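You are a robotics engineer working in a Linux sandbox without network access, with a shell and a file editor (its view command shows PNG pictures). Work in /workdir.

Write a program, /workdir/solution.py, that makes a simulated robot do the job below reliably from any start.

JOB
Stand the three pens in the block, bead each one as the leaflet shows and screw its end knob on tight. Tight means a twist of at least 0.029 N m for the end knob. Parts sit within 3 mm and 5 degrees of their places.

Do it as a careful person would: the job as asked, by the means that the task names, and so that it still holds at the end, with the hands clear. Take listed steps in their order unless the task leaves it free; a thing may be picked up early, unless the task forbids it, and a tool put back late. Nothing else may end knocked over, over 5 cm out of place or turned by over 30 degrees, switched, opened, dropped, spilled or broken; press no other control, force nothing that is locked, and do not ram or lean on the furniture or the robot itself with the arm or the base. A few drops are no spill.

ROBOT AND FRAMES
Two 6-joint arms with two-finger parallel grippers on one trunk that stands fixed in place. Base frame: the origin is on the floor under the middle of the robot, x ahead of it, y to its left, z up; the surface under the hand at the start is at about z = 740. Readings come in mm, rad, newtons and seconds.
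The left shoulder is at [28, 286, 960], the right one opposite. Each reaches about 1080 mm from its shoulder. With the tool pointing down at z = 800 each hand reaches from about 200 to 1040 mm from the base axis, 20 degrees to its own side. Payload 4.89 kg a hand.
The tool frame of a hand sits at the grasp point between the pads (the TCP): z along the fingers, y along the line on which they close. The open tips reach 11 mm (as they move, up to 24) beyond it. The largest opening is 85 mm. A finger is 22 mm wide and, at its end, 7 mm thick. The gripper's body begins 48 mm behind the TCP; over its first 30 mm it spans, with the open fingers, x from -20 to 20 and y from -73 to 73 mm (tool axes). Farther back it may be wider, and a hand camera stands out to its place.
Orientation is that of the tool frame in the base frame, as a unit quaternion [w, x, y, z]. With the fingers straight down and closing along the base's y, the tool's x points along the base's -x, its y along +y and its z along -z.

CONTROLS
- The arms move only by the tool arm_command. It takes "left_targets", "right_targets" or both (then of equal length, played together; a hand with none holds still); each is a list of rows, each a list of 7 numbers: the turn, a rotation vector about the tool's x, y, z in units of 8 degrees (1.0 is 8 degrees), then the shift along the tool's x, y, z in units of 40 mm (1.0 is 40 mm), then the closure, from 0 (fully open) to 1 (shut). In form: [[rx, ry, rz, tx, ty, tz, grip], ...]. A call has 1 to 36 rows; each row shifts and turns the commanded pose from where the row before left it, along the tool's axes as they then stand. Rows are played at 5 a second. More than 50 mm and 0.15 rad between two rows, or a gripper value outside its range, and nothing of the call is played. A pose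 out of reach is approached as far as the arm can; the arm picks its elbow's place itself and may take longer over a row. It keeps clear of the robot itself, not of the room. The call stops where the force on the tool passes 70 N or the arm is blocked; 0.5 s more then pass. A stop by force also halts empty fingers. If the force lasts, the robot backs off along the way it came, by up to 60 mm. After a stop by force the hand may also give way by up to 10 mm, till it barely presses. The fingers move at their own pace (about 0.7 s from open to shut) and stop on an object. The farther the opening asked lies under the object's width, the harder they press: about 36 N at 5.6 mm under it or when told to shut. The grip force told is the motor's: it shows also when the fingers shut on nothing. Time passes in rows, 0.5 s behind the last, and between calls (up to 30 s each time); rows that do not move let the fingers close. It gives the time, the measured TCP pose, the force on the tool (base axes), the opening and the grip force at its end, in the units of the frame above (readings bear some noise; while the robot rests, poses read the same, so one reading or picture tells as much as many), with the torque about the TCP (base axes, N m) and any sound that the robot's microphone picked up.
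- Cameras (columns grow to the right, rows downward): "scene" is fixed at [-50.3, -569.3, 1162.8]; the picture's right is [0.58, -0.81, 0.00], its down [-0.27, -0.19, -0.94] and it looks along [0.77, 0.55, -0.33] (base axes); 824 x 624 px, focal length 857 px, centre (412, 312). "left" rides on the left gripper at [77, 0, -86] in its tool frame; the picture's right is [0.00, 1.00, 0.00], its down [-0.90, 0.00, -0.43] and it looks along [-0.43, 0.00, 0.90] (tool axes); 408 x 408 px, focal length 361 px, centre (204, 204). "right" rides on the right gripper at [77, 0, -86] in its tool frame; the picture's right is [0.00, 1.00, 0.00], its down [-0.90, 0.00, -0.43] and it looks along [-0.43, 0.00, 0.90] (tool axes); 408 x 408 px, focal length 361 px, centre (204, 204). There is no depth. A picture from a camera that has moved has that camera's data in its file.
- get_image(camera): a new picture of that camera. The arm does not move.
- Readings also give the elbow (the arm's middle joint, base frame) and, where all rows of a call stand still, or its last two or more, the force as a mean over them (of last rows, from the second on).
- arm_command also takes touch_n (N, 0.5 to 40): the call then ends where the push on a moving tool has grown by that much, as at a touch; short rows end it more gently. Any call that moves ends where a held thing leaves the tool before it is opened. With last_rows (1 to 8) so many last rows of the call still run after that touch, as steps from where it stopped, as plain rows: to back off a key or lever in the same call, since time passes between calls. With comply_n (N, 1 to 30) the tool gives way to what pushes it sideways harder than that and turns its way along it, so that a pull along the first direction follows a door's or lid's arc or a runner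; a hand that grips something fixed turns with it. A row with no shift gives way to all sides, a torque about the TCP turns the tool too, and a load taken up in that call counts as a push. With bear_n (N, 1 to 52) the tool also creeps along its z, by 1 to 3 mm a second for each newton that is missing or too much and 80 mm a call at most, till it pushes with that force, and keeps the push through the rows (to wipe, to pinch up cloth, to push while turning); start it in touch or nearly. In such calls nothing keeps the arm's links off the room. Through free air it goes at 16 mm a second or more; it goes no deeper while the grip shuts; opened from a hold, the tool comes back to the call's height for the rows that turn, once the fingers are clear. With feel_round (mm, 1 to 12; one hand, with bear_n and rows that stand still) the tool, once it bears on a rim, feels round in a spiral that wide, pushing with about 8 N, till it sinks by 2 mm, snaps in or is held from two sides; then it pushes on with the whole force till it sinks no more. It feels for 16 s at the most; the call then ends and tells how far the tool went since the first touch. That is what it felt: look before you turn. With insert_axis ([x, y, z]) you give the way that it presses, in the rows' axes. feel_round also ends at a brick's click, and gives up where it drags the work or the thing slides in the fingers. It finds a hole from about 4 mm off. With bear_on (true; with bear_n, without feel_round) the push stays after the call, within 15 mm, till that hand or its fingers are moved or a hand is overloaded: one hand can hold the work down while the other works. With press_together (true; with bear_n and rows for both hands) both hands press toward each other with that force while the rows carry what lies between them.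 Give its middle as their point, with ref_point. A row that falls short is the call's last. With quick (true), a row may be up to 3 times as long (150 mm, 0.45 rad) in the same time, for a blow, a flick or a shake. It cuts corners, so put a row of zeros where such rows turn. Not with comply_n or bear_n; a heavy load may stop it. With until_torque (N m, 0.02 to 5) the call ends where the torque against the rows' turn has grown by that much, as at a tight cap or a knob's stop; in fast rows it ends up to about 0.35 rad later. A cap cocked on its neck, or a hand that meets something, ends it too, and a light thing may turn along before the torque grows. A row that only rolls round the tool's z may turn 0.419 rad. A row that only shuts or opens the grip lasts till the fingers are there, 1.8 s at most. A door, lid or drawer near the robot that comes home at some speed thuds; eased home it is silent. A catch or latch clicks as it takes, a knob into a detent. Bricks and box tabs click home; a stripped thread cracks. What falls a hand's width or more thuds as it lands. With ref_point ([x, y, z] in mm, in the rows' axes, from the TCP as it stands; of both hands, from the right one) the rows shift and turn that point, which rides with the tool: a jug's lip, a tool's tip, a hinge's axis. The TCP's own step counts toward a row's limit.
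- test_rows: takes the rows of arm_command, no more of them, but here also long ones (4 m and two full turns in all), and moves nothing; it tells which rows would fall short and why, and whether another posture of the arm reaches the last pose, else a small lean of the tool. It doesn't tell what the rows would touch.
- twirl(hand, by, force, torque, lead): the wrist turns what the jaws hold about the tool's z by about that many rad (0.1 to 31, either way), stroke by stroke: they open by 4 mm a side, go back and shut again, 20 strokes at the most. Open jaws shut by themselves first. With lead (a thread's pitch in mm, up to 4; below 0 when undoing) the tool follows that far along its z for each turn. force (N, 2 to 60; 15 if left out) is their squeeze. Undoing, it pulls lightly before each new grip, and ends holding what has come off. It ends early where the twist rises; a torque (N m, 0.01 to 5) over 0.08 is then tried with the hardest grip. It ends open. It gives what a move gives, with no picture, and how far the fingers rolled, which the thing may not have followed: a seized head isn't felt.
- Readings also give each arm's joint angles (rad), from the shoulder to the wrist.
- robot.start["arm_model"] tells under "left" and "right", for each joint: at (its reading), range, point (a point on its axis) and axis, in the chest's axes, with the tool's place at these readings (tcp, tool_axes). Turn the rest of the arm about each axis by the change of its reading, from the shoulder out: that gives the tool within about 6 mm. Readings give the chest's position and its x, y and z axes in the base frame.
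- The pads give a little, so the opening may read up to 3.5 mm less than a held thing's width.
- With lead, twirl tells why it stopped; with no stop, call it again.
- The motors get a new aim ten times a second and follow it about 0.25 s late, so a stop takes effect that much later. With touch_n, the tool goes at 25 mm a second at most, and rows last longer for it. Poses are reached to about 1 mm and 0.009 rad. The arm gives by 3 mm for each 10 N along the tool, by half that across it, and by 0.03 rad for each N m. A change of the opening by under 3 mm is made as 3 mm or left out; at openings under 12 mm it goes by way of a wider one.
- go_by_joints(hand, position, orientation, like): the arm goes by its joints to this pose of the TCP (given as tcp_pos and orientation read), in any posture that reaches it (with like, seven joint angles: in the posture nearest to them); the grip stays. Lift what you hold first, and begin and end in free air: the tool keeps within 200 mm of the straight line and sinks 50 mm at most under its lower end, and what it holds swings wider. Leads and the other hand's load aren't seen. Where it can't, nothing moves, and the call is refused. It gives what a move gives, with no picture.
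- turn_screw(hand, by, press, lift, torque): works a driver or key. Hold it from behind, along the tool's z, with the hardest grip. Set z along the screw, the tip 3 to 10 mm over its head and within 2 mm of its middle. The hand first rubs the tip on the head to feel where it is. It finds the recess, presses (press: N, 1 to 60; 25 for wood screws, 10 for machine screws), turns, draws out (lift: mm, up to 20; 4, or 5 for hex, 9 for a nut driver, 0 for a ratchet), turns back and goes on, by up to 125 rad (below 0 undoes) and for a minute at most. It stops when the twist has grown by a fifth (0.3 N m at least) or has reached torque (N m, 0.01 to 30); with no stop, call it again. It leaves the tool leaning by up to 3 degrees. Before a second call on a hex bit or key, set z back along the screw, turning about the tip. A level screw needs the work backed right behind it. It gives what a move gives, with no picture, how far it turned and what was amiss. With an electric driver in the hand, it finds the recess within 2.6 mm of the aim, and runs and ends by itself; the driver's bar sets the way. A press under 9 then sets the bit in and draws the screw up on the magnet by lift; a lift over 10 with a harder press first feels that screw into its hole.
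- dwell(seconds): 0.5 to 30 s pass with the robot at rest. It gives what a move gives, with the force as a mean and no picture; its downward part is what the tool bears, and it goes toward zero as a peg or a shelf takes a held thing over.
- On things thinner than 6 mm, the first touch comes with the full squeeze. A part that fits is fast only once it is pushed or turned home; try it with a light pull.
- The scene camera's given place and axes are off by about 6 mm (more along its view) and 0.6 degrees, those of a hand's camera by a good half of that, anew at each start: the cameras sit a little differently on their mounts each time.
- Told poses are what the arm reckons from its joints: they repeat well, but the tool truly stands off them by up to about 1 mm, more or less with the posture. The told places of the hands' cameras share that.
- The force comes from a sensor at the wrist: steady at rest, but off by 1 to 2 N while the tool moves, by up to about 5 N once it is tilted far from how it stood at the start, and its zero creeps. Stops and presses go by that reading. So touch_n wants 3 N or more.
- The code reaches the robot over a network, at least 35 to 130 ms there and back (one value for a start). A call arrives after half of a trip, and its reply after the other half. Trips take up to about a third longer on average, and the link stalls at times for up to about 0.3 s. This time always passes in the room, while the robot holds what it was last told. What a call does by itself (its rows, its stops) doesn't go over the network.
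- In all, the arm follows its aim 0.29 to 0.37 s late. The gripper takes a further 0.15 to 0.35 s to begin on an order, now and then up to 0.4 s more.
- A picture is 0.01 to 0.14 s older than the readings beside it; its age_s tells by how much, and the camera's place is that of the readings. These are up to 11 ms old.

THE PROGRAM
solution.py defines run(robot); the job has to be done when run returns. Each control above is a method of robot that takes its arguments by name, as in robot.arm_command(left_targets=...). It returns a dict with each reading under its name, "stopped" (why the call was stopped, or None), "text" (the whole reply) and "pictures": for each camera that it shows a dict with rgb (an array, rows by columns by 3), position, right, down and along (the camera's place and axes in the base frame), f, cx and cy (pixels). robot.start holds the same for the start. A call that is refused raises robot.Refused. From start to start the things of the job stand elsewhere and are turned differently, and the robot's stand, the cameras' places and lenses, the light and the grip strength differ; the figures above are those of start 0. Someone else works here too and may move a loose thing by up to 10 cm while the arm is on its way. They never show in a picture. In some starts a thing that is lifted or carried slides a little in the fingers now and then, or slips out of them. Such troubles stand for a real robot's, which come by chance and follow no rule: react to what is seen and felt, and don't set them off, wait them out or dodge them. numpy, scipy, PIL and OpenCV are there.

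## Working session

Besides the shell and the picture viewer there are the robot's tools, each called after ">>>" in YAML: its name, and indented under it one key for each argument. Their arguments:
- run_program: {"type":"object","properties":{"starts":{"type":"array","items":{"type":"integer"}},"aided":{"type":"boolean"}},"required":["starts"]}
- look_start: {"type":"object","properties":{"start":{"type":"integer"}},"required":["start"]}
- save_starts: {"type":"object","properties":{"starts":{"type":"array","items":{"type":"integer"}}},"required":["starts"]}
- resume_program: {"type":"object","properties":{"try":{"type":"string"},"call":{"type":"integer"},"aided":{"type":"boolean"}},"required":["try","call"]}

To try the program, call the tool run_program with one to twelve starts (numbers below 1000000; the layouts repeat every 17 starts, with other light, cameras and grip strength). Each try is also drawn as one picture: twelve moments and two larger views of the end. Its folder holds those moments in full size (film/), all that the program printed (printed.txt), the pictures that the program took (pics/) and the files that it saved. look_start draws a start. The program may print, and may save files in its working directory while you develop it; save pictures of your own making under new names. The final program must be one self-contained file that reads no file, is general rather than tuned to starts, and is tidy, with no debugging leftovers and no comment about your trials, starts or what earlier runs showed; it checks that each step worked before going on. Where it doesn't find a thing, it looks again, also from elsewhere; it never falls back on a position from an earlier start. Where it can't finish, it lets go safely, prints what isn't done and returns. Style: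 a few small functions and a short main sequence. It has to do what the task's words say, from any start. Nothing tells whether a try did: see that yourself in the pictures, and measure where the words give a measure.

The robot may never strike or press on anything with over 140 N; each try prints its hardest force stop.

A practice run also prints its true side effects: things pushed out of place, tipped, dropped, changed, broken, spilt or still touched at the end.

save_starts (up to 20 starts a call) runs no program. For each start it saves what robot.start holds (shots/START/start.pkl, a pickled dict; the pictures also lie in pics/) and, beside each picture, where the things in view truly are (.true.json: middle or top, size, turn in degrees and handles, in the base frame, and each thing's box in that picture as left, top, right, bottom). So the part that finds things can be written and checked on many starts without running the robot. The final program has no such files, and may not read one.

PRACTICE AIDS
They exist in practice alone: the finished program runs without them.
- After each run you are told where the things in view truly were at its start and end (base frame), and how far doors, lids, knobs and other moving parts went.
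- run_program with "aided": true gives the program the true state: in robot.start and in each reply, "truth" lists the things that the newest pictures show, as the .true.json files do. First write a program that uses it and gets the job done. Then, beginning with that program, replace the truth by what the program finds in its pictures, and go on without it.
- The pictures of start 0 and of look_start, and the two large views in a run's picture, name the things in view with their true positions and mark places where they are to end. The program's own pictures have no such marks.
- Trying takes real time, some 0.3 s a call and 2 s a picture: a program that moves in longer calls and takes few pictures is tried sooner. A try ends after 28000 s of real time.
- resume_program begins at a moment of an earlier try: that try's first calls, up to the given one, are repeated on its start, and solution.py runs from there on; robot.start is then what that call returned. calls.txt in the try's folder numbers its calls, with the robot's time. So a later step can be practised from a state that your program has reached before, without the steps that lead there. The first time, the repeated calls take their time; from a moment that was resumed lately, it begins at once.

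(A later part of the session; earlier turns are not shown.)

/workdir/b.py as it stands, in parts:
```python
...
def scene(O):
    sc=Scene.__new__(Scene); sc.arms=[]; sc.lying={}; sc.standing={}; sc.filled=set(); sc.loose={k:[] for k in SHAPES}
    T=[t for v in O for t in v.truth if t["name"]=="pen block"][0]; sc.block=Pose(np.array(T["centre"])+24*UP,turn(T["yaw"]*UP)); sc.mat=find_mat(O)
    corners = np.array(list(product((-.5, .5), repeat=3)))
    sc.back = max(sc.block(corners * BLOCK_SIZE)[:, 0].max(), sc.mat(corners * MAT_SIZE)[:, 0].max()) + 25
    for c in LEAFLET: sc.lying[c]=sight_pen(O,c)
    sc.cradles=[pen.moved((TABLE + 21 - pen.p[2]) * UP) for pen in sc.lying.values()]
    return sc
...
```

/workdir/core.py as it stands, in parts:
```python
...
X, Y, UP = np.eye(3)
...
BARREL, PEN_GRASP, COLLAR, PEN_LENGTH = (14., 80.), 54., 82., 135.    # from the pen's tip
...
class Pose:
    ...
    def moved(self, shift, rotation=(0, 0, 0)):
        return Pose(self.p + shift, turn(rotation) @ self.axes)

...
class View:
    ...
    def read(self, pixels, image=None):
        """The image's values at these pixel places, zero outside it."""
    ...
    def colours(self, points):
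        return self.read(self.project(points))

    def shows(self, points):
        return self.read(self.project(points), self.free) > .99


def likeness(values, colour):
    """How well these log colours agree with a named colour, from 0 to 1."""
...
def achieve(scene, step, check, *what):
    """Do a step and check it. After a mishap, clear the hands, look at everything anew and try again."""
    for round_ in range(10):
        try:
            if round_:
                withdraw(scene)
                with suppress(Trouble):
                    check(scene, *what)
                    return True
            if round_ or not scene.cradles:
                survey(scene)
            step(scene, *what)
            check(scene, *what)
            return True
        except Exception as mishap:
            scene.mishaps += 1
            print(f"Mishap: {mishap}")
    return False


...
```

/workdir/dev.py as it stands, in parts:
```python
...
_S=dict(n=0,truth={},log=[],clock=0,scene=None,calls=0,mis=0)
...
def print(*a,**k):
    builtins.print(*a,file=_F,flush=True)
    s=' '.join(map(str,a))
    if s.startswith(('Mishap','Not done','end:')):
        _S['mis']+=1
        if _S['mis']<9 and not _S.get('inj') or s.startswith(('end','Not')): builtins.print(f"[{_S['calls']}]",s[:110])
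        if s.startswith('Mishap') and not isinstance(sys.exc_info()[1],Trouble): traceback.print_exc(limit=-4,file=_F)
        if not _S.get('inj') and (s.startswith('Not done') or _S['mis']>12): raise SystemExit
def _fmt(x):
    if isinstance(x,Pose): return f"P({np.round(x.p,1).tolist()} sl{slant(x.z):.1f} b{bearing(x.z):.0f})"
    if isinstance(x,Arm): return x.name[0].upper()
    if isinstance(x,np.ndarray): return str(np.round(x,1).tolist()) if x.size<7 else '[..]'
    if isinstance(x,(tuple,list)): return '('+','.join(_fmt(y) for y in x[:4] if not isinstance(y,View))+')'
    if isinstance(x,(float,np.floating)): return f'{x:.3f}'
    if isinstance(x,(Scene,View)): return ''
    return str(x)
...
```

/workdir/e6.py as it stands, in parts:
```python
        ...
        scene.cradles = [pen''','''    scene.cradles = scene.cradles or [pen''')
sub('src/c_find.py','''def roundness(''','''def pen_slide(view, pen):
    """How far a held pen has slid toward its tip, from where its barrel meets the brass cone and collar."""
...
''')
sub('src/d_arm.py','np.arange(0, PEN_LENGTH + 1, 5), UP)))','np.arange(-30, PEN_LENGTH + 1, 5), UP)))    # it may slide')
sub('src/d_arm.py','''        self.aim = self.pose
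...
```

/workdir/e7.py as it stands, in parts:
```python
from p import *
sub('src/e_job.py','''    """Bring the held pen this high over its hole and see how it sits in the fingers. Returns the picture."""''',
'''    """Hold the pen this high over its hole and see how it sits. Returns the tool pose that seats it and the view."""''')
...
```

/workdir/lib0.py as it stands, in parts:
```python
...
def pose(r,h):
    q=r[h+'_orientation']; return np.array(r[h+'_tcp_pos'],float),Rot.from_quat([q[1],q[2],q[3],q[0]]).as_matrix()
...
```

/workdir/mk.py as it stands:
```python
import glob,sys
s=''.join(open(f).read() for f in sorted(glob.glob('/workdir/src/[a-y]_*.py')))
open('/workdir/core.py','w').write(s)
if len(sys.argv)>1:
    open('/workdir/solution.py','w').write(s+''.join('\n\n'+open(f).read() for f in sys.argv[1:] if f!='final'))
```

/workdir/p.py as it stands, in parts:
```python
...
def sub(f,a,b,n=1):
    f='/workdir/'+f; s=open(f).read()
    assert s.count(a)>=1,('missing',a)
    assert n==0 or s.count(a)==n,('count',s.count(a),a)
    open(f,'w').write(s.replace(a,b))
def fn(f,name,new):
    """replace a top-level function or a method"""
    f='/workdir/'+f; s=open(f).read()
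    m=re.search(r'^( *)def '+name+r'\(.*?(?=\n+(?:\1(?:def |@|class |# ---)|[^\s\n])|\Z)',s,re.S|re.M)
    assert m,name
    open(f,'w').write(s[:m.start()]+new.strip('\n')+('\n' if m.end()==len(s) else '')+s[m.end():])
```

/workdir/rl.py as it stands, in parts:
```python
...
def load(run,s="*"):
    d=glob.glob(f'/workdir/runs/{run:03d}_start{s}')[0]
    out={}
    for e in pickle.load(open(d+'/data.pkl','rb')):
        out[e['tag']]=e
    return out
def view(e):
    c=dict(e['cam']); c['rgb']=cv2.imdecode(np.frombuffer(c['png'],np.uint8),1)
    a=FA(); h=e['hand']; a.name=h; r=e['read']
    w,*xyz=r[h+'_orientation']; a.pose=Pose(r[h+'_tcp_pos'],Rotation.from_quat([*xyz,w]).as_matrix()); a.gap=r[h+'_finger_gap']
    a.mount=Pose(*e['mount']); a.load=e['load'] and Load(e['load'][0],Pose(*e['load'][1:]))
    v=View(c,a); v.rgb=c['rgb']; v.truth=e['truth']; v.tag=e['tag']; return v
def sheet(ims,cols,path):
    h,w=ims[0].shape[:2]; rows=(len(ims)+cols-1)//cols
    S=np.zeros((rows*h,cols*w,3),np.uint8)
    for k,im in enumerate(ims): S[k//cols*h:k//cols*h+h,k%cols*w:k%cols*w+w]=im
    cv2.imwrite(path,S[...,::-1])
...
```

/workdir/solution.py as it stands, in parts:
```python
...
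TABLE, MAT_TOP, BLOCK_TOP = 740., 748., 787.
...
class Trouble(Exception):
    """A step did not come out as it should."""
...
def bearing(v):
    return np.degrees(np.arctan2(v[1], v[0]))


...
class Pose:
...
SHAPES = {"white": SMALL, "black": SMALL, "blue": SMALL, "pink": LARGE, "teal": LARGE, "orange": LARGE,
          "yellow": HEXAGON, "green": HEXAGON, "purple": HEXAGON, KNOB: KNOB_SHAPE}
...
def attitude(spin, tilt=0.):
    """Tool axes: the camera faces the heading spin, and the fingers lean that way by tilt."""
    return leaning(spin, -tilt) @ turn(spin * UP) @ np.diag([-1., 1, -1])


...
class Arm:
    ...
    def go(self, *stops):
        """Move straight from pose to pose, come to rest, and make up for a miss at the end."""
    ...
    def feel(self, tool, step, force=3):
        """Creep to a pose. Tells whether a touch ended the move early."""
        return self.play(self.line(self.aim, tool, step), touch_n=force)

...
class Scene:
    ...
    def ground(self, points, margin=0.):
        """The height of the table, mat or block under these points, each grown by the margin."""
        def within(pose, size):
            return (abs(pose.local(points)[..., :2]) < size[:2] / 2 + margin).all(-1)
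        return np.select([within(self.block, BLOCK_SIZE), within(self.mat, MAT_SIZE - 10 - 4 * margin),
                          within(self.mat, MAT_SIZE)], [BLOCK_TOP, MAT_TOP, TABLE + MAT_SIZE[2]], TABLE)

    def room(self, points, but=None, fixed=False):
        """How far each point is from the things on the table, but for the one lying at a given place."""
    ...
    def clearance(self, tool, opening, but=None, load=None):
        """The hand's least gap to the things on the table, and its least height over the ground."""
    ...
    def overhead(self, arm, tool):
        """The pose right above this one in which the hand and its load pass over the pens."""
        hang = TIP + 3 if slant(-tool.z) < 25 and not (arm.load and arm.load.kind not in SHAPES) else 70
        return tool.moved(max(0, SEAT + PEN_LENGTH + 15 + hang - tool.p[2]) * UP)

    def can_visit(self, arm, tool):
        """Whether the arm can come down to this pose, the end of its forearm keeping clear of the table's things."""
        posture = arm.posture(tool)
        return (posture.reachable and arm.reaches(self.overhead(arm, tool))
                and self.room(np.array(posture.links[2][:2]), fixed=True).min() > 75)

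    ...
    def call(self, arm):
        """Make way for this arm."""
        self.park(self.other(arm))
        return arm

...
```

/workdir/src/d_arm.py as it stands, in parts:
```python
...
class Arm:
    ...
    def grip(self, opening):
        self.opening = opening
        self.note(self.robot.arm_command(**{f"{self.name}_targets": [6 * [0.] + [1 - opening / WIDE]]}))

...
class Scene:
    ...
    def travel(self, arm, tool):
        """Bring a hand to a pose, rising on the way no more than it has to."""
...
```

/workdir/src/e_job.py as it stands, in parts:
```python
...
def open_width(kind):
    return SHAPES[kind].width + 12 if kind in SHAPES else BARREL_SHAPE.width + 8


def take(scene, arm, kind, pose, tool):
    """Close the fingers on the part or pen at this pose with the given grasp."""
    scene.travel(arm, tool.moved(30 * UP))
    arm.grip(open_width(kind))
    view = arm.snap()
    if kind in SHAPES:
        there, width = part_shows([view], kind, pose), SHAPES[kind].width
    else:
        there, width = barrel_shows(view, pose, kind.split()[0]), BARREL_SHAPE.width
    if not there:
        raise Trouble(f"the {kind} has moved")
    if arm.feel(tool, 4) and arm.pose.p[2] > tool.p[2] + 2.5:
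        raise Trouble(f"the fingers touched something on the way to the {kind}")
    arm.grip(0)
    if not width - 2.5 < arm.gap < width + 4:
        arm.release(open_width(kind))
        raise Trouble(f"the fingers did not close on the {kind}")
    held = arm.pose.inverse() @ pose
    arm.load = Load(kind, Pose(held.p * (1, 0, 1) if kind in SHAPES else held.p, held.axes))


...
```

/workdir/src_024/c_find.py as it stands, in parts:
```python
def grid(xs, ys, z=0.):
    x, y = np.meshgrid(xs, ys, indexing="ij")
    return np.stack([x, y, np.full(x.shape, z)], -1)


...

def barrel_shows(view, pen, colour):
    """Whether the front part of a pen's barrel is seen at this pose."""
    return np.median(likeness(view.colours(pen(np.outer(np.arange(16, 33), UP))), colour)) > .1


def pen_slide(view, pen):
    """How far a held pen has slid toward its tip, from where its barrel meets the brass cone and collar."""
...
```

```bash
cd /workdir && for s in 0 2 5 8 9 10 11 12; do echo == $s; grep -E "Mishap|Not done" runs/026_start$s/log.txt | grep -v "left the tool" | cut -c7-75 | tr '\n' '|' | sed 's/INJECT drop/DROP/g; s/P(\[[^|]*//g'; echo; done; grep -vE "sight_pen|find_mat|trace_block|measure_block" runs/026_start0/log.txt | sed -n 8,50p | cut -c1-190
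```

```text
== 0
 DROP pink pen |: the pink pen has moved|: the pink pen has moved|: the pink pen has moved|: the pink pen has moved|: the pink pen has moved|ne: stand the pink pen in the block.| DROP teal pen | DROP black pen |: the black pen can't be stood up from this grasp|
== 2
 DROP teal pen |: the teal pen can't be stood up from this grasp| DROP black pen |
== 5
 DROP pink pen |: neither hand can take the pink pen|: neither hand can take the pink pen|: neither hand can take the pink pen|: neither hand can take the pink pen|: neither hand can take the pink pen|ne: stand the pink pen in the block.| DROP teal pen | DROP black pen |
== 8
 DROP pink pen |: the pink pen can't be stood up from this grasp|
== 9
 DROP teal pen | DROP black pen |: the black pen can't be stood up from this grasp|
== 10
 DROP pink pen | DROP teal pen |: the teal pen can't be stood up from this grasp|
== 11
 DROP pink pen |: the pink pen can't be stood up from this grasp| DROP teal pen |: the right arm falls short|: the right arm falls short|: the teal pen can't be stood up from this grasp| DROP black pen |: the black pen can't be stood up from this grasp|
== 12
 DROP pink pen |: the pink pen can't be stood up from this grasp| DROP teal pen |: the teal pen can't be stood up from this grasp| DROP black pen |
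Mishap INJECT drop pink pen P([705.1, -14.1, 828.8] sl6.1 b-15)
NoneType: None
   GO left from P([668.4, 267.7, 805.2] sl149.9 b175) to P([702.8, -23.3, 897.3] sl120.0 b-45) at P([700.8, -5.7, 891.7] sl125.2 b-46) rot [1.6 5.9 0.8] J [0.278, 0.719, 0.0, 1.831, 3.437, 1
Mishap: left the tool
[66 t137 pic26] withdraw 
  [76 pic29] !measure_rod: no pen is seen seated in the hole q0.00
[76 t160 pic29] survey 
[102 t210 pic40] stand_pen  pink
  [pic43] measure_pen P([754.1, -13.2, 745.9] sl90.0 b-30) q0.79 true beadable pen d[-0.6, 0.8, 0.9] T90
[110 t234 pic43] take  R pink pen P([754.1, -13.2, 745.9] sl90.0 b-30) P([795.7, -37.5, 767.2] sl160.0 b-30)
  [pic44] barrel_shows False
Mishap: the pink pen has moved
[114 t245 pic44] withdraw 
  [123 pic47] !measure_rod: no pen is seen seated in the hole q0.00
[123 t268 pic47] survey 
[149 t318 pic58] stand_pen  pink
  [pic61] measure_pen P([754.1, -13.3, 746.2] sl89.9 b-30) q0.78 true beadable pen d[-0.6, 0.7, 1.3] T90
[157 t342 pic61] take  R pink pen P([754.1, -13.3, 746.2] sl89.9 b-30) P([795.7, -37.6, 767.2] sl159.9 b-30)
  [pic62] barrel_shows False
Mishap: the pink pen has moved
[160 t352 pic62] withdraw 
  [169 pic65] !measure_rod: no pen is seen seated in the hole q0.00
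[169 t374 pic65] survey 
[196 t425 pic76] stand_pen  pink
  [pic79] measure_pen P([753.9, -13.2, 745.9] sl90.1 b-30) q0.75 true beadable pen d[-0.8, 0.7, 0.8] T90
[204 t449 pic79] take  R pink pen P([753.9, -13.2, 745.9] sl90.1 b-30) P([795.6, -37.5, 767.2] sl160.1 b-30)
  [pic80] barrel_shows False
Mishap: the pink pen has moved
[207 t459 pic80] withdraw 
  [218 pic83] !measure_rod: no pen is seen seated in the hole q0.00
[218 t484 pic83] survey 
[244 t535 pic94] stand_pen  pink
  [pic97] measure_pen P([754.1, -13.2, 746.0] sl90.2 b-30) q0.77 true beadable pen d[-0.7, 0.7, 0.7] T90
[252 t559 pic97] take  R pink pen P([754.1, -13.2, 746.0] sl90.2 b-30) P([795.7, -37.5, 767.2] sl160.2 b-30)
  [pic98] barrel_shows False
Mishap: the pink pen has moved
[255 t569 pic98] withdraw 
  [266 pic101] !measure_rod: no pen is seen seated in the hole q0.00
[266 t594 pic101] survey 
[292 t644 pic112] stand_pen  pink
  [pic115] measure_pen P([754.1, -13.4, 746.1] sl90.0 b-30) q0.79 true beadable pen d[-0.6, 0.7, 1.1] T90
[300 t669 pic115] take  R pink pen P([754.1, -13.4, 746.1] sl90.0 b-30) P([795.7, -37.6, 767.2] sl160.0 b-30)
  [pic116] barrel_shows False
```

```bash
cd /workdir && grep -B3 "falls short" runs/026_start11/log.txt | cut -c1-260; cat > s_.py <<'EOF'
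from rl import *
E=load(26,0); F=load(26,5)
sheet([view(E[44]).rgb,view(F[42]).rgb,view(F[43]).rgb],3,'v/a.png')
EOF
python s_.py
```

```text
  [pic86] measure_pen P([615.1, -21.8, 745.4] sl90.1 b5) q0.78 true beadable pen d[1.4, -0.2, 0.4] T90
[243 t514 pic86] take  R teal pen P([615.1, -21.8, 745.4] sl90.1 b5) P([659.0, -18.2, 764.9] sl179.9 b-175)
   GO right from P([674.0, -26.6, 870.8] sl179.9 b53) to P([659.0, -18.2, 794.9] sl179.9 b-175) at P([659.4, -18.2, 797.5] sl179.9 b-88) rot [-0.1 -0.1 -0.3] J [0.403, 0.757, 0.0, 1.44, 2.194, 1.573, 0.325]
Mishap: the right arm falls short
--
  [pic103] measure_pen P([615.1, -22.1, 745.5] sl90.1 b5) q0.76 true beadable pen d[1.4, -0.5, 0.4] T90
[289 t616 pic103] take  R teal pen P([615.1, -22.1, 745.5] sl90.1 b5) P([659.0, -18.4, 764.9] sl179.9 b-175)
   GO right from P([675.6, -24.1, 870.5] sl179.9 b122) to P([659.0, -18.4, 794.9] sl179.9 b-175) at P([657.8, -19.5, 795.6] sl179.7 b-114) rot [-0.2  0.  -0.4] J [0.403, 0.757, 0.0, 1.445, 2.197, 1.573, 0.326]
Mishap: the right arm falls short
```

View /workdir/v/a.png

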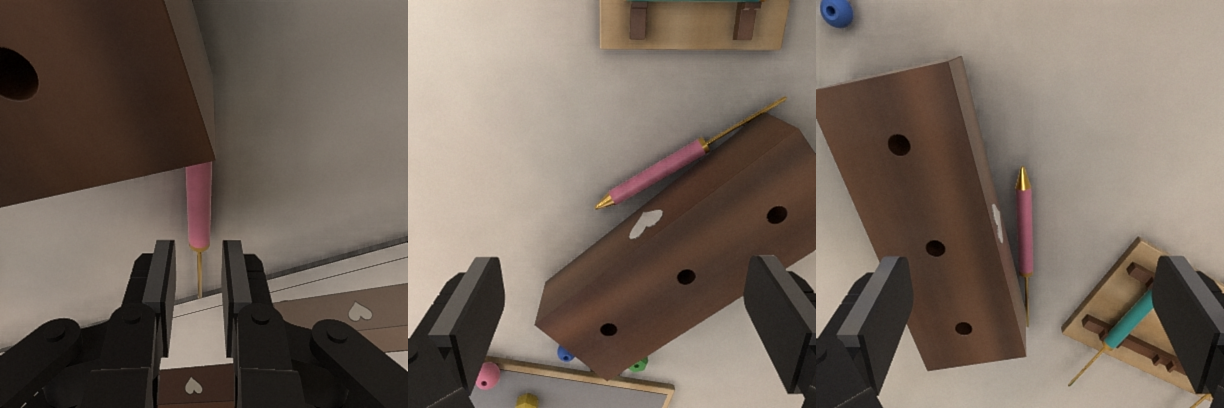

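```bash
cd /workdir && cat > e_.py <<'EOF'
from p import *
C,D,J='src/c_find.py','src/d_arm.py','src/e_job.py'
fn(C,'barrel_shows','''
def barrel_shows(view, pen, colour):
    """Whether a good stretch of a pen's barrel is seen at this pose."""
    points = pen(np.outer(np.arange(*BARREL), UP))
    return np.sum(view.shows(points) & (likeness(view.colours(points), colour) > .1)) > 8
''')
sub(J,'''    scene.travel(arm, tool.moved(30 * UP))
    arm.grip(open_width(kind))''','''    scene.travel(arm, tool.moved(45 * UP))
    arm.grip(open_width(kind))''')
EOF
python e_.py && python mk.py && cat > t15.py <<'EOF'
from rl import *
import re
out=[];neg=[]
for d in sorted(glob.glob('runs/02[46]_start*')):
    r,s=map(int,re.findall(r'\d+',d)); E=load(r,s); T=open(d+'/log.txt').read()
    for n in re.findall(r'\[pic(\d+)\] barrel_shows',T):
        v=view(E[int(n)])
        if v.arm.load:
            pen=v.tool@v.arm.load.pose; c=v.arm.load.kind.split()[0]
            pts=pen(np.outer(np.arange(*BARREL),UP))
            out.append((int(np.sum(v.shows(pts)&(likeness(v.colours(pts),c)>.1))),int(v.shows(pts).sum()),r,s,int(n),c))
print(len(out),sorted(out)[:12],sorted(out)[len(out)//2])
EOF
python t15.py
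```

```text
106 [(35, 66, 24, 35, 35, 'teal'), (39, 66, 24, 42, 35, 'teal'), (41, 66, 24, 35, 36, 'teal'), (43, 66, 24, 42, 36, 'teal'), (43, 66, 26, 2, 72, 'teal'), (43, 66, 26, 8, 71, 'teal'), (44, 66, 24, 42, 26, 'pink'), (44, 66, 26, 10, 88, 'teal'), (44, 66, 26, 10, 89, 'teal'), (44, 66, 26, 11, 141, 'teal'), (45, 66, 24, 44, 34, 'teal'), (45, 66, 26, 2, 27, 'pink')] (61, 66, 24, 40, 36, 'teal')
```

```bash
cd /workdir && sed -i 's/colour) > .1)) > 8/colour) > .1)) > 15/' src/c_find.py && cat > inj2.py <<'EOF'
# ---- injected part drops and a shifted block
_I=dict(done=0,rng=None,armed=False,n=0)
_S['inj']=1
_play=Arm.play
def _p(s,path,**o):
    rng=_I['rng']
    if _I['armed'] and s.load and s.load.kind in SHAPES and len(path)>8 and not o and path[-1].p[2]>880:
        _I['armed']=False
        k=rng.integers(3,len(path)-1)
        _play(s,path[:k]); s.grip(30); s.grip(0)
        print('Mishap INJECT drop',s.load.kind,_fmt(s.pose@s.load.pose))
        raise Trouble('left the tool')
    return _play(s,path,**o)
Arm.play=_p
def _shove(scene):
    b=scene.block; best=None
    for sg,arm,dist in product((1,-1),scene.arms,(60,45,30)):
        d=sg*b.y; tool=Pose(b(35*X)-d*62-2*UP,attitude(bearing(d),30))
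        ok=scene.can_visit(arm,tool) and scene.can_visit(arm,tool.moved(d*dist)) and min(scene.clearance(tool,0))>0
        f,scene.filled,scene.block=scene.filled,set(),b.moved(900*Y)
        pts=b(grid(np.linspace(-95,95,9),[-35,0,35],-42).reshape(-1,3))+d*dist
        ok=ok and scene.room(pts,fixed=True).min()>5 and (scene.ground(pts,8)==TABLE).all()
        scene.filled,scene.block=f,b
        if ok and (best is None or dist>best[0]): best=(dist,arm,tool,d)
    if best:
        dist,arm,tool,d=best
        scene.call(arm); arm.go(scene.overhead(arm,arm.aim)); arm.grip(0); arm.go(scene.overhead(arm,tool),tool)
        arm.feel(tool.moved(d*dist),4,force=25); arm.go(arm.aim.moved(-d*15)); arm.go(scene.overhead(arm,arm.aim))
    print('Mishap INJECT shove',best and best[0])
_ach=achieve
def achieve(scene,step,check,*what):
    if _I['rng'] is None:
        _I['rng']=np.random.default_rng(int(scene.arms[0].start.p.sum()*10)); _I['at']=_I['rng'].choice([2,3,5,9,13,14])
    _I['n']+=1
    if _I['n']==_I['at']: _shove(scene)
    _I['armed']=_I['rng'].random()<.45
    return _ach(scene,step,check,*what)
EOF
python mk.py dev.py inj2.py && sed -i 's/for round_ in range(10):/for round_ in range(6):/' solution.py && python -c "import solution" && rm -f log.txt
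```

```text
(no output)
```

>>> run_program:
  starts: [0,3,4,7,13,14]
  aided: true

```text
start 0: the program ran to its end; ended at 2829 s after 1217 calls; force stops 0; side effects: pen bead big pink on the floor; picture: runs/027_start0/film.png
truly, at the start (base frame, mm): pen block middle [653.0, -18.0, 763.0], turned 166.0 degrees; beadable pen middle [674.0, 267.0, 761.0], turned -95.0 degrees; small bead middle [631.0, -261.0, 755.0], turned -70.0 degrees; large bead middle [495.0, -174.0, 757.0], turned 115.0 degrees; hexagon bead middle [581.0, -282.0, 755.0], turned 91.0 degrees; beadable pen middle [669.0, 214.0, 761.0], turned -95.0 degrees; hexagon bead middle [651.0, -120.0, 755.0], turned -128.0 degrees; large bead middle [581.0, -222.0, 757.0], turned 91.0 degrees; small bead middle [495.0, -213.0, 755.0], turned -108.0 degrees; beadable pen middle [679.0, 319.0, 761.0], turned -95.0 degrees; large bead middle [516.0, -273.0, 757.0], turned 33.0 degrees; small bead middle [567.0, -90.0, 748.0], turned 106.0 degrees; hexagon bead middle [494.0, -128.0, 755.0], turned -160.0 degrees; end knob middle [460.0, -163.0, 755.0], turned 91.0 degrees; end knob middle [461.0, -223.0, 755.0], turned 91.0 degrees; end knob middle [461.0, -283.0, 755.0], turned 91.0 degrees
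truly, at the end (base frame, mm): pen block middle [671.0, 20.0, 763.0], turned 142.0 degrees; beadable pen middle [719.0, -17.0, 814.0], turned -170.0 degrees; small bead middle [719.0, -16.0, 836.0], turned -59.0 degrees; hexagon bead middle [581.0, -282.0, 755.0], turned 91.0 degrees; beadable pen middle [670.0, 19.0, 814.0], turned -150.0 degrees; hexagon bead middle [670.0, 19.0, 836.0], turned -100.0 degrees; large bead middle [670.0, 20.0, 852.0], turned 44.0 degrees; small bead middle [670.0, 19.0, 868.0], turned -112.0 degrees; beadable pen middle [622.0, 58.0, 814.0], turned -152.0 degrees; large bead middle [621.0, 58.0, 838.0], turned 64.0 degrees; small bead middle [621.0, 58.0, 854.0], turned -107.0 degrees; hexagon bead middle [621.0, 58.0, 868.0], turned -158.0 degrees; end knob middle [670.0, 19.0, 882.0], turned -133.0 degrees; end knob middle [461.0, -223.0, 755.0], turned 91.0 degrees; end knob middle [621.0, 58.0, 882.0], turned 36.0 degrees; pen rest middle [658.0, 270.0, 751.0], turned -95.0 degrees
[490] Not done: thread the pink bead on the pink pen.
[696] Not done: thread the purple bead on the pink pen.
[814] Not done: put a knob on the pink pen.
[814] Not done: screw the pink pen's knob tight.
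[1217] end: clock 2829.2 calls 1217 pics 364 cpu 116 tight 2

start 3: the program ran to its end; ended at 2258 s after 980 calls; force stops 0; side effects: pen bead small blue on the floor; picture: runs/027_start3/film.png
truly, at the start (base frame, mm): pen block middle [833.0, 110.0, 763.0], turned 96.0 degrees; beadable pen middle [769.0, 314.0, 761.0], turned -110.0 degrees; small bead middle [761.0, -233.0, 755.0], turned 174.0 degrees; large bead middle [578.0, -65.0, 757.0], turned -22.0 degrees; hexagon bead middle [726.0, -227.0, 755.0], turned 89.0 degrees; beadable pen middle [751.0, 265.0, 761.0], turned -110.0 degrees; hexagon bead middle [726.0, -37.0, 749.0], turned 173.0 degrees; large bead middle [726.0, -152.0, 757.0], turned 29.0 degrees; small bead middle [667.0, -166.0, 755.0], turned 89.0 degrees; beadable pen middle [787.0, 363.0, 761.0], turned -110.0 degrees; large bead middle [646.0, -220.0, 757.0], turned 168.0 degrees; small bead middle [647.0, -105.0, 755.0], turned -47.0 degrees; hexagon bead middle [680.0, -55.0, 755.0], turned -91.0 degrees; end knob middle [613.0, -76.0, 755.0], turned -32.0 degrees; end knob middle [607.0, -165.0, 755.0], turned 89.0 degrees; end knob middle [606.0, -225.0, 755.0], turned 89.0 degrees
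truly, at the end (base frame, mm): pen block middle [832.0, 110.0, 763.0], turned 95.0 degrees; beadable pen middle [837.0, 48.0, 814.0], turned -113.0 degrees; small bead middle [837.0, 47.0, 836.0], turned 78.0 degrees; large bead middle [837.0, 48.0, 852.0], turned 81.0 degrees; hexagon bead middle [837.0, 48.0, 868.0], turned 3.0 degrees; beadable pen middle [831.0, 109.0, 814.0], turned -95.0 degrees; hexagon bead middle [831.0, 109.0, 836.0], turned -111.0 degrees; large bead middle [831.0, 109.0, 852.0], turned -13.0 degrees; small bead middle [831.0, 109.0, 868.0], turned -81.0 degrees; beadable pen middle [826.0, 172.0, 814.0], turned -91.0 degrees; large bead middle [825.0, 172.0, 838.0], turned -125.0 degrees; hexagon bead middle [680.0, -55.0, 755.0], turned -91.0 degrees; end knob middle [831.0, 109.0, 882.0], turned -14.0 degrees; end knob middle [837.0, 48.0, 882.0], turned 137.0 degrees; end knob middle [606.0, -225.0, 755.0], turned 89.0 degrees; bead board middle [702.0, -166.0, 744.0], turned -91.0 degrees
[548] Not done: thread the blue bead on the black pen.
[738] Not done: thread the green bead on the black pen.
[974] Not done: put a knob on the black pen.
[974] Not done: screw the black pen's knob tight.
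[980] end: clock 2257.6 calls 980 pics 277 cpu 84 tight 2

start 4: the program ran to its end; ended at 3899 s after 1710 calls; force stops 0; side effects: none; picture: runs/027_start4/film.png
truly, at the start (base frame, mm): pen block middle [669.0, 79.0, 763.0], turned -82.0 degrees; beadable pen middle [699.0, 290.0, 761.0], turned -92.0 degrees; small bead middle [524.0, -189.0, 755.0], turned -166.0 degrees; large bead middle [589.0, 3.0, 750.0], turned 42.0 degrees; hexagon bead middle [679.0, -228.0, 755.0], turned 90.0 degrees; beadable pen middle [697.0, 237.0, 761.0], turned -92.0 degrees; hexagon bead middle [718.0, -38.0, 749.0], turned -177.0 degrees; large bead middle [679.0, -168.0, 757.0], turned 90.0 degrees; small bead middle [619.0, -169.0, 755.0], turned 90.0 degrees; beadable pen middle [701.0, 342.0, 761.0], turned -92.0 degrees; large bead middle [619.0, -229.0, 757.0], turned 90.0 degrees; small bead middle [707.0, -92.0, 755.0], turned -176.0 degrees; hexagon bead middle [658.0, -134.0, 755.0], turned 7.0 degrees; end knob middle [559.0, -109.0, 755.0], turned 90.0 degrees; end knob middle [559.0, -169.0, 755.0], turned 90.0 degrees; end knob middle [559.0, -229.0, 755.0], turned 90.0 degrees
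truly, at the end (base frame, mm): pen block middle [708.0, 91.0, 763.0], turned -59.0 degrees; beadable pen middle [677.0, 143.0, 814.0], turned -86.0 degrees; small bead middle [678.0, 143.0, 836.0], turned -116.0 degrees; large bead middle [678.0, 143.0, 852.0], turned 153.0 degrees; hexagon bead middle [678.0, 143.0, 868.0], turned 20.0 degrees; beadable pen middle [709.0, 90.0, 814.0], turned -57.0 degrees; hexagon bead middle [708.0, 91.0, 836.0], turned 13.0 degrees; large bead middle [709.0, 90.0, 852.0], turned -136.0 degrees; small bead middle [709.0, 90.0, 868.0], turned 171.0 degrees; beadable pen middle [741.0, 38.0, 814.0], turned -63.0 degrees; large bead middle [741.0, 37.0, 838.0], turned 122.0 degrees; small bead middle [741.0, 37.0, 854.0], turned 54.0 degrees; hexagon bead middle [741.0, 37.0, 868.0], turned 63.0 degrees; end knob middle [741.0, 38.0, 882.0], turned -74.0 degrees; end knob middle [709.0, 90.0, 882.0], turned 103.0 degrees; end knob middle [678.0, 143.0, 882.0], turned 127.0 degrees
[1710] end: clock 3899.0 calls 1710 pics 493 cpu 162 tight 3

start 7: the program ran to its end; ended at 2919 s after 1311 calls; force stops 0; side effects: none; picture: runs/027_start7/film.png
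truly, at the start (base frame, mm): pen block middle [758.0, 63.0, 763.0], turned 150.0 degrees; beadable pen middle [716.0, 270.0, 761.0], turned -91.0 degrees; small bead middle [766.0, -237.0, 755.0], turned -148.0 degrees; large bead middle [656.0, -71.0, 749.0], turned -96.0 degrees; hexagon bead middle [700.0, -273.0, 755.0], turned 95.0 degrees; beadable pen middle [715.0, 217.0, 761.0], turned -91.0 degrees; hexagon bead middle [749.0, -119.0, 755.0], turned 109.0 degrees; large bead middle [695.0, -213.0, 757.0], turned 95.0 degrees; small bead middle [606.0, -187.0, 755.0], turned 167.0 degrees; beadable pen middle [718.0, 322.0, 761.0], turned -91.0 degrees; large bead middle [640.0, -278.0, 757.0], turned 95.0 degrees; small bead middle [598.0, -119.0, 755.0], turned 179.0 degrees; hexagon bead middle [646.0, -153.0, 755.0], turned -18.0 degrees; end knob middle [517.0, -81.0, 746.0], turned -123.0 degrees; end knob middle [576.0, -223.0, 755.0], turned 95.0 degrees; end knob middle [581.0, -283.0, 755.0], turned 95.0 degrees
truly, at the end (base frame, mm): pen block middle [735.0, 21.0, 763.0], turned 164.0 degrees; beadable pen middle [795.0, 3.0, 814.0], turned -83.0 degrees; small bead middle [794.0, 3.0, 836.0], turned 11.0 degrees; large bead middle [795.0, 3.0, 852.0], turned -47.0 degrees; hexagon bead middle [795.0, 3.0, 868.0], turned 160.0 degrees; beadable pen middle [735.0, 21.0, 814.0], turned -82.0 degrees; hexagon bead middle [735.0, 20.0, 836.0], turned -17.0 degrees; large bead middle [731.0, -14.0, 796.0], turned -101.0 degrees; small bead middle [668.0, -232.0, 755.0], turned 163.0 degrees; beadable pen middle [676.0, 38.0, 814.0], turned -115.0 degrees; large bead middle [675.0, 38.0, 838.0], turned 10.0 degrees; small bead middle [676.0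, 39.0, 854.0], turned -142.0 degrees; hexagon bead middle [676.0, 39.0, 868.0], turned 165.0 degrees; end knob middle [517.0, -81.0, 746.0], turned -123.0 degrees; end knob middle [676.0, 38.0, 882.0], turned -63.0 degrees; end knob middle [795.0, 3.0, 882.0], turned 135.0 degrees
[874] Not done: thread the teal bead on the teal pen.
[934] Not done: thread the black bead on the teal pen.
[1077] Not done: put a knob on the teal pen.
[1077] Not done: screw the teal pen's knob tight.
[1311] end: clock 2919.4 calls 1311 pics 394 cpu 129 tight 2

start 13: the program ran to its end; ended at 2317 s after 1020 calls; force stops 0; side effects: none; picture: runs/027_start13/film.png
truly, at the start (base frame, mm): pen block middle [589.0, 71.0, 763.0], turned -162.0 degrees; beadable pen middle [585.0, 267.0, 761.0], turned -100.0 degrees; small bead middle [605.0, -284.0, 755.0], turned -90.0 degrees; large bead middle [464.0, -137.0, 757.0], turned 114.0 degrees; hexagon bead middle [550.0, -275.0, 755.0], turned 90.0 degrees; beadable pen middle [576.0, 214.0, 761.0], turned -100.0 degrees; hexagon bead middle [522.0, -180.0, 755.0], turned -150.0 degrees; large bead middle [550.0, -215.0, 757.0], turned 90.0 degrees; small bead middle [490.0, -215.0, 755.0], turned 90.0 degrees; beadable pen middle [594.0, 318.0, 761.0], turned -100.0 degrees; large bead middle [516.0, -281.0, 757.0], turned 94.0 degrees; small bead middle [570.0, -56.0, 747.0], turned 47.0 degrees; hexagon bead middle [375.0, -238.0, 749.0], turned -87.0 degrees; end knob middle [419.0, -144.0, 755.0], turned 42.0 degrees; end knob middle [430.0, -215.0, 755.0], turned 90.0 degrees; end knob middle [430.0, -275.0, 755.0], turned 90.0 degrees
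truly, at the end (base frame, mm): pen block middle [584.0, 112.0, 763.0], turned 174.0 degrees; beadable pen middle [644.0, 106.0, 814.0], turned -140.0 degrees; small bead middle [643.0, 107.0, 836.0], turned -89.0 degrees; large bead middle [618.0, 80.0, 796.0], turned -112.0 degrees; hexagon bead middle [550.0, -275.0, 755.0], turned 90.0 degrees; beadable pen middle [583.0, 111.0, 814.0], turned -122.0 degrees; hexagon bead middle [582.0, 111.0, 836.0], turned 25.0 degrees; large bead middle [581.0, 111.0, 852.0], turned 128.0 degrees; small bead middle [581.0, 112.0, 868.0], turned 130.0 degrees; beadable pen middle [522.0, 118.0, 814.0], turned -155.0 degrees; large bead middle [523.0, 118.0, 838.0], turned -140.0 degrees; small bead middle [523.0, 118.0, 854.0], turned 70.0 degrees; hexagon bead middle [523.0, 118.0, 868.0], turned 88.0 degrees; end knob middle [419.0, -144.0, 755.0], turned 42.0 degrees; end knob middle [581.0, 111.0, 882.0], turned 117.0 degrees; end knob middle [523.0, 118.0, 882.0], turned 61.0 degrees
[584] Not done: thread the pink bead on the pink pen.
[647] Not done: thread the purple bead on the pink pen.
[733] Not done: put a knob on the pink pen.
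[733] Not done: screw the pink pen's knob tight.
[1020] end: clock 2317.4 calls 1020 pics 306 cpu 102 tight 2

start 14: the program ran to its end; ended at 2853 s after 1235 calls; force stops 0; side effects: none; picture: runs/027_start14/film.png
truly, at the start (base frame, mm): pen block middle [665.0, 167.0, 763.0], turned 179.0 degrees; beadable pen middle [662.0, 336.0, 761.0], turned -92.0 degrees; small bead middle [648.0, -178.0, 755.0], turned 85.0 degrees; large bead middle [582.0, -54.0, 757.0], turned 76.0 degrees; hexagon bead middle [589.0, -173.0, 755.0], turned 85.0 degrees; beadable pen middle [660.0, 283.0, 761.0], turned -92.0 degrees; hexagon bead middle [647.0, 13.0, 749.0], turned 180.0 degrees; large bead middle [551.0, -121.0, 757.0], turned -168.0 degrees; small bead middle [510.0, -113.0, 755.0], turned -117.0 degrees; beadable pen middle [664.0, 388.0, 761.0], turned -92.0 degrees; large bead middle [529.0, -168.0, 757.0], turned 85.0 degrees; small bead middle [528.0, -3.0, 755.0], turned 137.0 degrees; hexagon bead middle [586.0, -7.0, 755.0], turned 162.0 degrees; end knob middle [491.0, -17.0, 755.0], turned -124.0 degrees; end knob middle [474.0, -103.0, 755.0], turned 85.0 degrees; end knob middle [469.0, -162.0, 755.0], turned 85.0 degrees
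truly, at the end (base frame, mm): pen block middle [672.0, 128.0, 763.0], turned -158.0 degrees; beadable pen middle [729.0, 152.0, 814.0], turned -107.0 degrees; small bead middle [728.0, 153.0, 836.0], turned 167.0 degrees; large bead middle [728.0, 153.0, 852.0], turned -28.0 degrees; hexagon bead middle [727.0, 153.0, 868.0], turned -148.0 degrees; beadable pen middle [672.0, 127.0, 814.0], turned -90.0 degrees; hexagon bead middle [672.0, 127.0, 836.0], turned -105.0 degrees; large bead middle [672.0, 127.0, 852.0], turned -104.0 degrees; small bead middle [672.0, 127.0, 868.0], turned -178.0 degrees; beadable pen middle [615.0, 104.0, 814.0], turned -91.0 degrees; large bead middle [614.0, 103.0, 838.0], turned 164.0 degrees; small bead middle [615.0, 104.0, 854.0], turned 180.0 degrees; hexagon bead middle [614.0, 104.0, 868.0], turned -98.0 degrees; end knob middle [728.0, 153.0, 882.0], turned -43.0 degrees; end knob middle [672.0, 127.0, 882.0], turned 115.0 degrees; end knob middle [809.0, -3.0, 746.0], turned 112.0 degrees
[1230] Not done: put a knob on the black pen.
[1230] Not done: screw the black pen's knob tight.
[1235] end: clock 2852.7 calls 1235 pics 387 cpu 129 tight 2
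```

```bash
cd /workdir && for s in 0 3 4 7 13 14; do echo == $s; grep -E "Mishap|Not done" runs/027_start$s/log.txt | grep -v "left the tool" | sed 's/Mishap:* //; s/INJECT drop/DROP/; s/ sl[0-9.]* b.*//' | cut -c1-60 | uniq -c | sed 's/^ *//' | tr '\n' '|'; echo; done
```

```text
== 0
1 DROP pink P([583.5, -121.2, 839.4]|5 no loose pink part is found|1 Not done: thread the pink bead on the pink pen.|1 DROP teal P([605.9, -152.6, 832.6]|1 DROP blue P([641.4, -127.1, 821.4]|1 Not done: thread the purple bead on the pink pen.|1 DROP black P([516.2, -186.2, 803.2]|1 Not done: put a knob on the pink pen.|1 Not done: screw the pink pen's knob tight.|1 DROP brass P([561.6, -92.3, 852.8]|1 INJECT shove 60|1 no pen is seen seated in the hole|
== 3
1 INJECT shove None|1 DROP blue P([735.7, 32.8, 849.7]|5 no loose blue part is found|1 Not done: thread the blue bead on the black pen.|1 DROP purple P([764.5, -69.7, 811.4]|1 DROP black P([824.6, 97.6, 905.1]|1 Not done: thread the green bead on the black pen.|1 Not done: put a knob on the black pen.|1 Not done: screw the black pen's knob tight.|
== 4
1 DROP yellow P([706.0, -102.2, 898.2]|1 DROP orange P([629.5, -191.7, 809.9]|1 DROP teal P([675.4, -82.7, 898.1]|1 DROP blue P([699.6, -62.7, 859.2]|1 DROP purple P([671.2, -44.1, 911.0]|1 INJECT shove 60|1 DROP brass P([582.3, -147.5, 853.3]|1 the brass part does not sit on the pink pen|1 DROP brass P([582.9, -80.7, 804.2]|1 the brass part does not sit on the teal pen|1 DROP brass P([652.6, -35.4, 840.5]|1 the brass part does not sit on the black pen|1 no loose brass part is found|4 the brass part does not sit on the black pen|
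== 7
1 INJECT shove 60|1 the hole for the black pen is not where it was|1 DROP white P([769.8, -202.4, 805.5]|1 DROP yellow P([738.5, -45.5, 859.6]|1 DROP orange P([656.7, -139.9, 844.6]|1 DROP teal P([732.8, -11.5, 901.1]|5 no loose teal part is found|1 Not done: thread the teal bead on the teal pen.|1 Not done: thread the black bead on the teal pen.|1 Not done: put a knob on the teal pen.|1 Not done: screw the teal pen's knob tight.|1 DROP brass P([592.5, -183.6, 806.3]|
== 13
1 DROP white P([614.9, -211.7, 810.1]|1 DROP yellow P([577.2, 3.1, 879.7]|1 DROP pink P([634.6, 60.2, 902.1]|5 there is no room to take the pink part|1 Not done: thread the pink bead on the pink pen.|1 Not done: thread the purple bead on the pink pen.|1 Not done: put a knob on the pink pen.|1 Not done: screw the pink pen's knob tight.|1 INJECT shove 60|1 no pen is seen seated in the hole|
== 14
1 DROP yellow P([671.0, -42.8, 821.5]|1 DROP pink P([677.3, 96.4, 875.6]|1 DROP purple P([656.7, -1.1, 850.9]|1 DROP black P([588.7, 21.4, 847.1]|1 INJECT shove 60|1 the brass part is not where it seemed to be|6 there is no room to take the brass part|1 Not done: put a knob on the black pen.|1 Not done: screw the black pen's knob tight.|
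```

```bash
cd /workdir && sed -n '/INJECT shove/,$p' runs/027_start4/log.txt | grep -vE "^    <|sight_pen|find_mat|slippage|NoneType|GO |shows|withdraw|trace_block" | cut -c1-135 | sed -n 1,62p
```

```text
Mishap INJECT shove 60
[822 t1900 pic255] thread_part  pink brass
  [pic258] measure_part P([559.7, -229.7, 755.7] sl0.2 b-72) q0.91 true end knob d[-0.3, -0.7, 0.7] T0
[830 t1921 pic258] take  R brass P([559.7, -229.7, 755.7] sl0.2 b-72) P([559.7, -229.7, 774.2] sl180.0 b0)
Mishap INJECT drop brass P([582.3, -147.5, 853.3] sl0.5 b-89)
Mishap: left the tool
  [pic262] measure_block P([669.5, 77.8, 788.9] sl0.0 b0) q0.16
  [848 pic262] !measure_part: the brass part is not where it seemed to be q0.06
[848 t1960 pic262] survey 
  [pic273] measure_block P([709.0, 89.7, 787.0] sl0.0 b0) q0.46
[875 t2012 pic273] thread_part  pink brass
  [pic276] measure_part P([582.8, -147.8, 755.7] sl0.0 b86) q0.93 true end knob d[-0.2, -0.8, 0.7] T0
[883 t2035 pic276] take  R brass P([582.8, -147.8, 755.7] sl0.0 b86) P([582.8, -147.8, 774.2] sl180.0 b0)
  [pic280] measure_block P([709.0, 89.7, 787.0] sl0.0 b0) q0.39
  [pic280] check_grip None P([-0.1, 0.0, 18.9] sl179.9 b50)
  [pic280] measure_rod P([676.7, 142.7, 747.5] sl1.9 b-14) q0.48 top [681.0, 141.6, 882.4] true beadable pen d[0.9, -1.9, 0.9] T2
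  [pic280] peck -0.313
  [pic280] peck 3.787
  [pic283] measure_block P([709.0, 89.7, 787.0] sl0.0 b0) q0.42
  [pic283] measure_part P([680.9, 141.8, 885.9] sl1.3 b-39) q0.55 true end knob d[-0.1, -1.2, 1.9] T2
[908 t2094 pic283] screw_knob  pink
  [pic283] barrel_hold (R,P([663.5, 135.7, 813.5] sl124.0 b31))
  [pic286] measure_block P([709.0, 89.7, 787.0] sl0.0 b0) q0.40
  [pic286] measure_part P([680.9, 141.7, 886.1] sl1.2 b-28) q0.60 true end knob d[-0.1, -1.3, 2.1] T2
Mishap: the brass part does not sit on the pink pen
[918 t2122 pic286] survey 
  [pic297] measure_block P([709.0, 89.7, 787.0] sl0.0 b0) q0.43
[943 t2167 pic297] screw_knob  pink
  [pic297] barrel_hold (R,P([663.5, 135.7, 813.5] sl124.0 b31))
  [pic300] measure_block P([709.0, 89.7, 787.0] sl0.0 b0) q0.42
  [pic300] measure_part P([681.0, 141.7, 885.9] sl1.3 b-23) q0.63 true end knob d[-0.0, -1.3, 1.9] T2
[957 t2213 pic300] take  R brass P([681.0, 141.7, 885.9] sl1.3 b-23) P([681.0, 141.7, 905.4] sl180.0 b0)
[964 t2225 pic301] turn_tight R
  [pic304] measure_block P([709.0, 89.7, 787.0] sl0.0 b0) q0.41
  [pic304] measure_part P([678.1, 141.6, 883.5] sl0.1 b-21) q0.58 true end knob d[0.1, -1.4, 1.5] T1
[1017 t2347 pic304] thread_part  teal brass
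  [pic307] measure_part P([559.7, -109.7, 755.9] sl0.3 b-144) q0.78 true end knob d[0.7, -0.7, 0.9] T0
[1025 t2368 pic307] take  R brass P([559.7, -109.7, 755.9] sl0.3 b-144) P([559.7, -109.7, 774.4] sl180.0 b0)
Mishap INJECT drop brass P([582.9, -80.7, 804.2] sl0.3 b-171)
Mishap: left the tool
  [pic311] measure_block P([709.0, 89.7, 787.0] sl0.0 b0) q0.45
  [1045 pic311] !measure_part: the brass part is not where it seemed to be q0.24
[1045 t2410 pic311] survey 
  [pic322] measure_block P([709.0, 89.7, 787.0] sl0.0 b0) q0.44
[1073 t2463 pic322] thread_part  teal brass
  [pic325] measure_part P([559.8, -169.8, 755.7] sl0.2 b-71) q0.92 true end knob d[0.8, -0.8, 0.7] T0
[1082 t2487 pic325] take  R brass P([559.8, -169.8, 755.7] sl0.2 b-71) P([559.8, -169.8, 774.1] sl180.0 b0)
  [pic329] measure_block P([709.0, 89.7, 787.0] sl0.0 b0) q0.38
  [pic329] check_grip None P([0.4, 0.0, 19.1] sl179.7 b-3)
  [pic329] measure_rod P([708.9, 89.8, 747.8] sl0.2 b-54) q0.84 top [709.2, 89.4, 882.8] true beadable pen d[0.0, -1.4, 1.3] T0
  [pic329] peck -0.029
  [pic329] peck -0.029
  [pic329] peck 0.071
  [pic329] peck 0.071
  [pic329] peck 4.071
  [pic332] measure_block P([709.0, 89.7, 787.0] sl0.0 b0) q0.46
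  [pic332] measure_part P([711.0, 88.5, 885.6] sl1.0 b-41) q0.71 true end knob d[0.0, -1.5, 1.6] T1
[1113 t2557 pic332] screw_knob  teal
  [pic332] barrel_hold (R,P([695.8, 82.7, 813.5] sl124.0 b31))
  [pic335] measure_block P([709.0, 89.7, 787.0] sl0.0 b0) q0.43
  [pic335] measure_part P([710.9, 88.4, 886.1] sl1.0 b-60) q0.70 true end knob d[-0.1, -1.6, 2.1] T1
Mishap: the brass part does not sit on the teal pen
```

```bash
cd /workdir && sed -n '/INJECT shove/,$p' runs/027_start14/log.txt | sed -n '/thread_part  black brass/,$p' | grep -vE "sight_pen|find_mat|slippage|NoneType|GO |withdraw|trace_block" | cut -c1-135 | sed -n 1,32p
```

```text
[1001 t2312 pic299] thread_part  black brass
  [pic302] shows brass 3 True q0.61
  [pic302] measure_part P([807.7, -1.6, 746.5] sl90.3 b-152) q0.69 true end knob d[-1.3, 1.4, 0.5] T90
Mishap: there is no room to take the brass part
  [pic305] measure_block P([669.8, 128.2, 787.0] sl0.0 b0) q0.31
  [pic305] shows brass 3 False q0.07
  [1018 pic305] !measure_part: the brass part is not where it seemed to be q0.10
[1018 t2362 pic305] survey 
  [pic316] measure_block P([669.8, 128.2, 787.0] sl0.0 b0) q0.40
[1045 t2412 pic316] thread_part  black brass
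  [pic319] shows brass 3 True q0.67
  [pic319] measure_part P([807.6, -1.8, 746.8] sl89.7 b-152) q0.74 true end knob d[-1.4, 1.2, 0.8] T90
Mishap: there is no room to take the brass part
  [pic322] measure_block P([669.8, 128.2, 787.0] sl0.0 b0) q0.31
  [pic322] shows brass 3 False q0.09
  [1063 pic322] !measure_part: the brass part is not where it seemed to be q0.12
[1063 t2463 pic322] survey 
  [pic333] measure_block P([669.8, 128.2, 787.0] sl0.0 b0) q0.37
[1090 t2513 pic333] thread_part  black brass
  [pic336] shows brass 3 True q0.64
  [pic336] measure_part P([807.7, -1.8, 746.8] sl90.1 b-152) q0.71 true end knob d[-1.3, 1.2, 0.8] T90
Mishap: there is no room to take the brass part
  [pic339] measure_block P([669.8, 128.2, 787.0] sl0.0 b0) q0.27
  [pic339] shows brass 3 False q0.07
  [1107 pic339] !measure_part: the brass part is not where it seemed to be q0.10
[1107 t2561 pic339] survey 
  [pic350] measure_block P([669.8, 128.2, 787.0] sl0.0 b0) q0.41
[1134 t2612 pic350] thread_part  black brass
  [pic353] shows brass 3 True q0.62
  [pic353] measure_part P([807.5, -1.6, 746.5] sl90.4 b-152) q0.71 true end knob d[-1.5, 1.4, 0.5] T90
Mishap: there is no room to take the brass part
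  [pic356] measure_block P([669.8, 128.2, 787.0] sl0.0 b0) q0.31
```

```bash
cd /workdir && sed -n '/INJECT shove/,$p' runs/027_start14/log.txt | grep -B24 -m1 "Mishap: the brass part is not" | grep -vE "sight_pen|find_mat|slippage|NoneType|withdraw|trace_block" | cut -c1-150; echo; grep -A14 "INJECT drop teal" runs/027_start7/log.txt | cut -c1-120 | tail -9; sed -n '/INJECT drop teal/,$p' runs/027_start7/log.txt | grep -m3 -A3 "thread_part"| cut -c1-120;  sed -n '/INJECT drop pink/,$p' runs/027_start13/log.txt | grep -m1 -A3 "thread_part"| cut -c1-120
```

```text
Mishap INJECT shove 60
[737 t1704 pic243] screw_knob  pink
  [pic243] barrel_hold (L,P([726.4, 154.1, 815.8] sl124.0 b90))
  [pic246] measure_block P([666.5, 168.4, 787.1] sl0.0 b0) q0.17
  [pic246] shows brass 3 False q0.07
  [743 pic246] !measure_part: the brass part is not where it seemed to be q0.10
Mishap: the brass part is not where it seemed to be

  [pic182] shows teal 3 False q0.44
  [570 pic182] !measure_part: the teal part is not where it seemed to be q0.54
[570 t1233 pic182] survey 
  [pic190] find_mat P([670.0, -218.0, 748.0] sl0.0 b0)
  [pic190] trace_block P([734.8, 20.1, 787.0] sl0.0 b0)
  [pic193] measure_block P([734.8, 20.1, 787.0] sl0.0 b0) q0.56
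[596 t1280 pic193] thread_part  teal teal
  [pic196] shows teal 3 False q0.00
  [603 pic196] !measure_part: the teal part is not where it seemed to be q0.00
[596 t1280 pic193] thread_part  teal teal
  [pic196] shows teal 3 False q0.00
  [603 pic196] !measure_part: the teal part is not where it seemed to be q0.00
  [pic199] shows teal 3 False q0.12
--
[657 t1422 pic216] thread_part  teal teal
  [pic219] shows teal 3 False q0.00
  [664 pic219] !measure_part: the teal part is not where it seemed to be q0.00
  [pic222] shows teal 3 False q0.00
--
[725 t1579 pic242] thread_part  teal teal
  [pic245] shows teal 3 False q0.09
  [732 pic245] !measure_part: the teal part is not where it seemed to be q0.10
  [pic248] shows teal 3 False q0.02
[402 t884 pic136] thread_part  pink pink
  [pic139] shows pink 3 True q0.78
  [pic139] measure_part P([634.0, 58.7, 796.8] sl2.1 b-167) q0.81 true large bead d[1.0, -0.3, 0.8] T0
Mishap: there is no room to take the pink part
```

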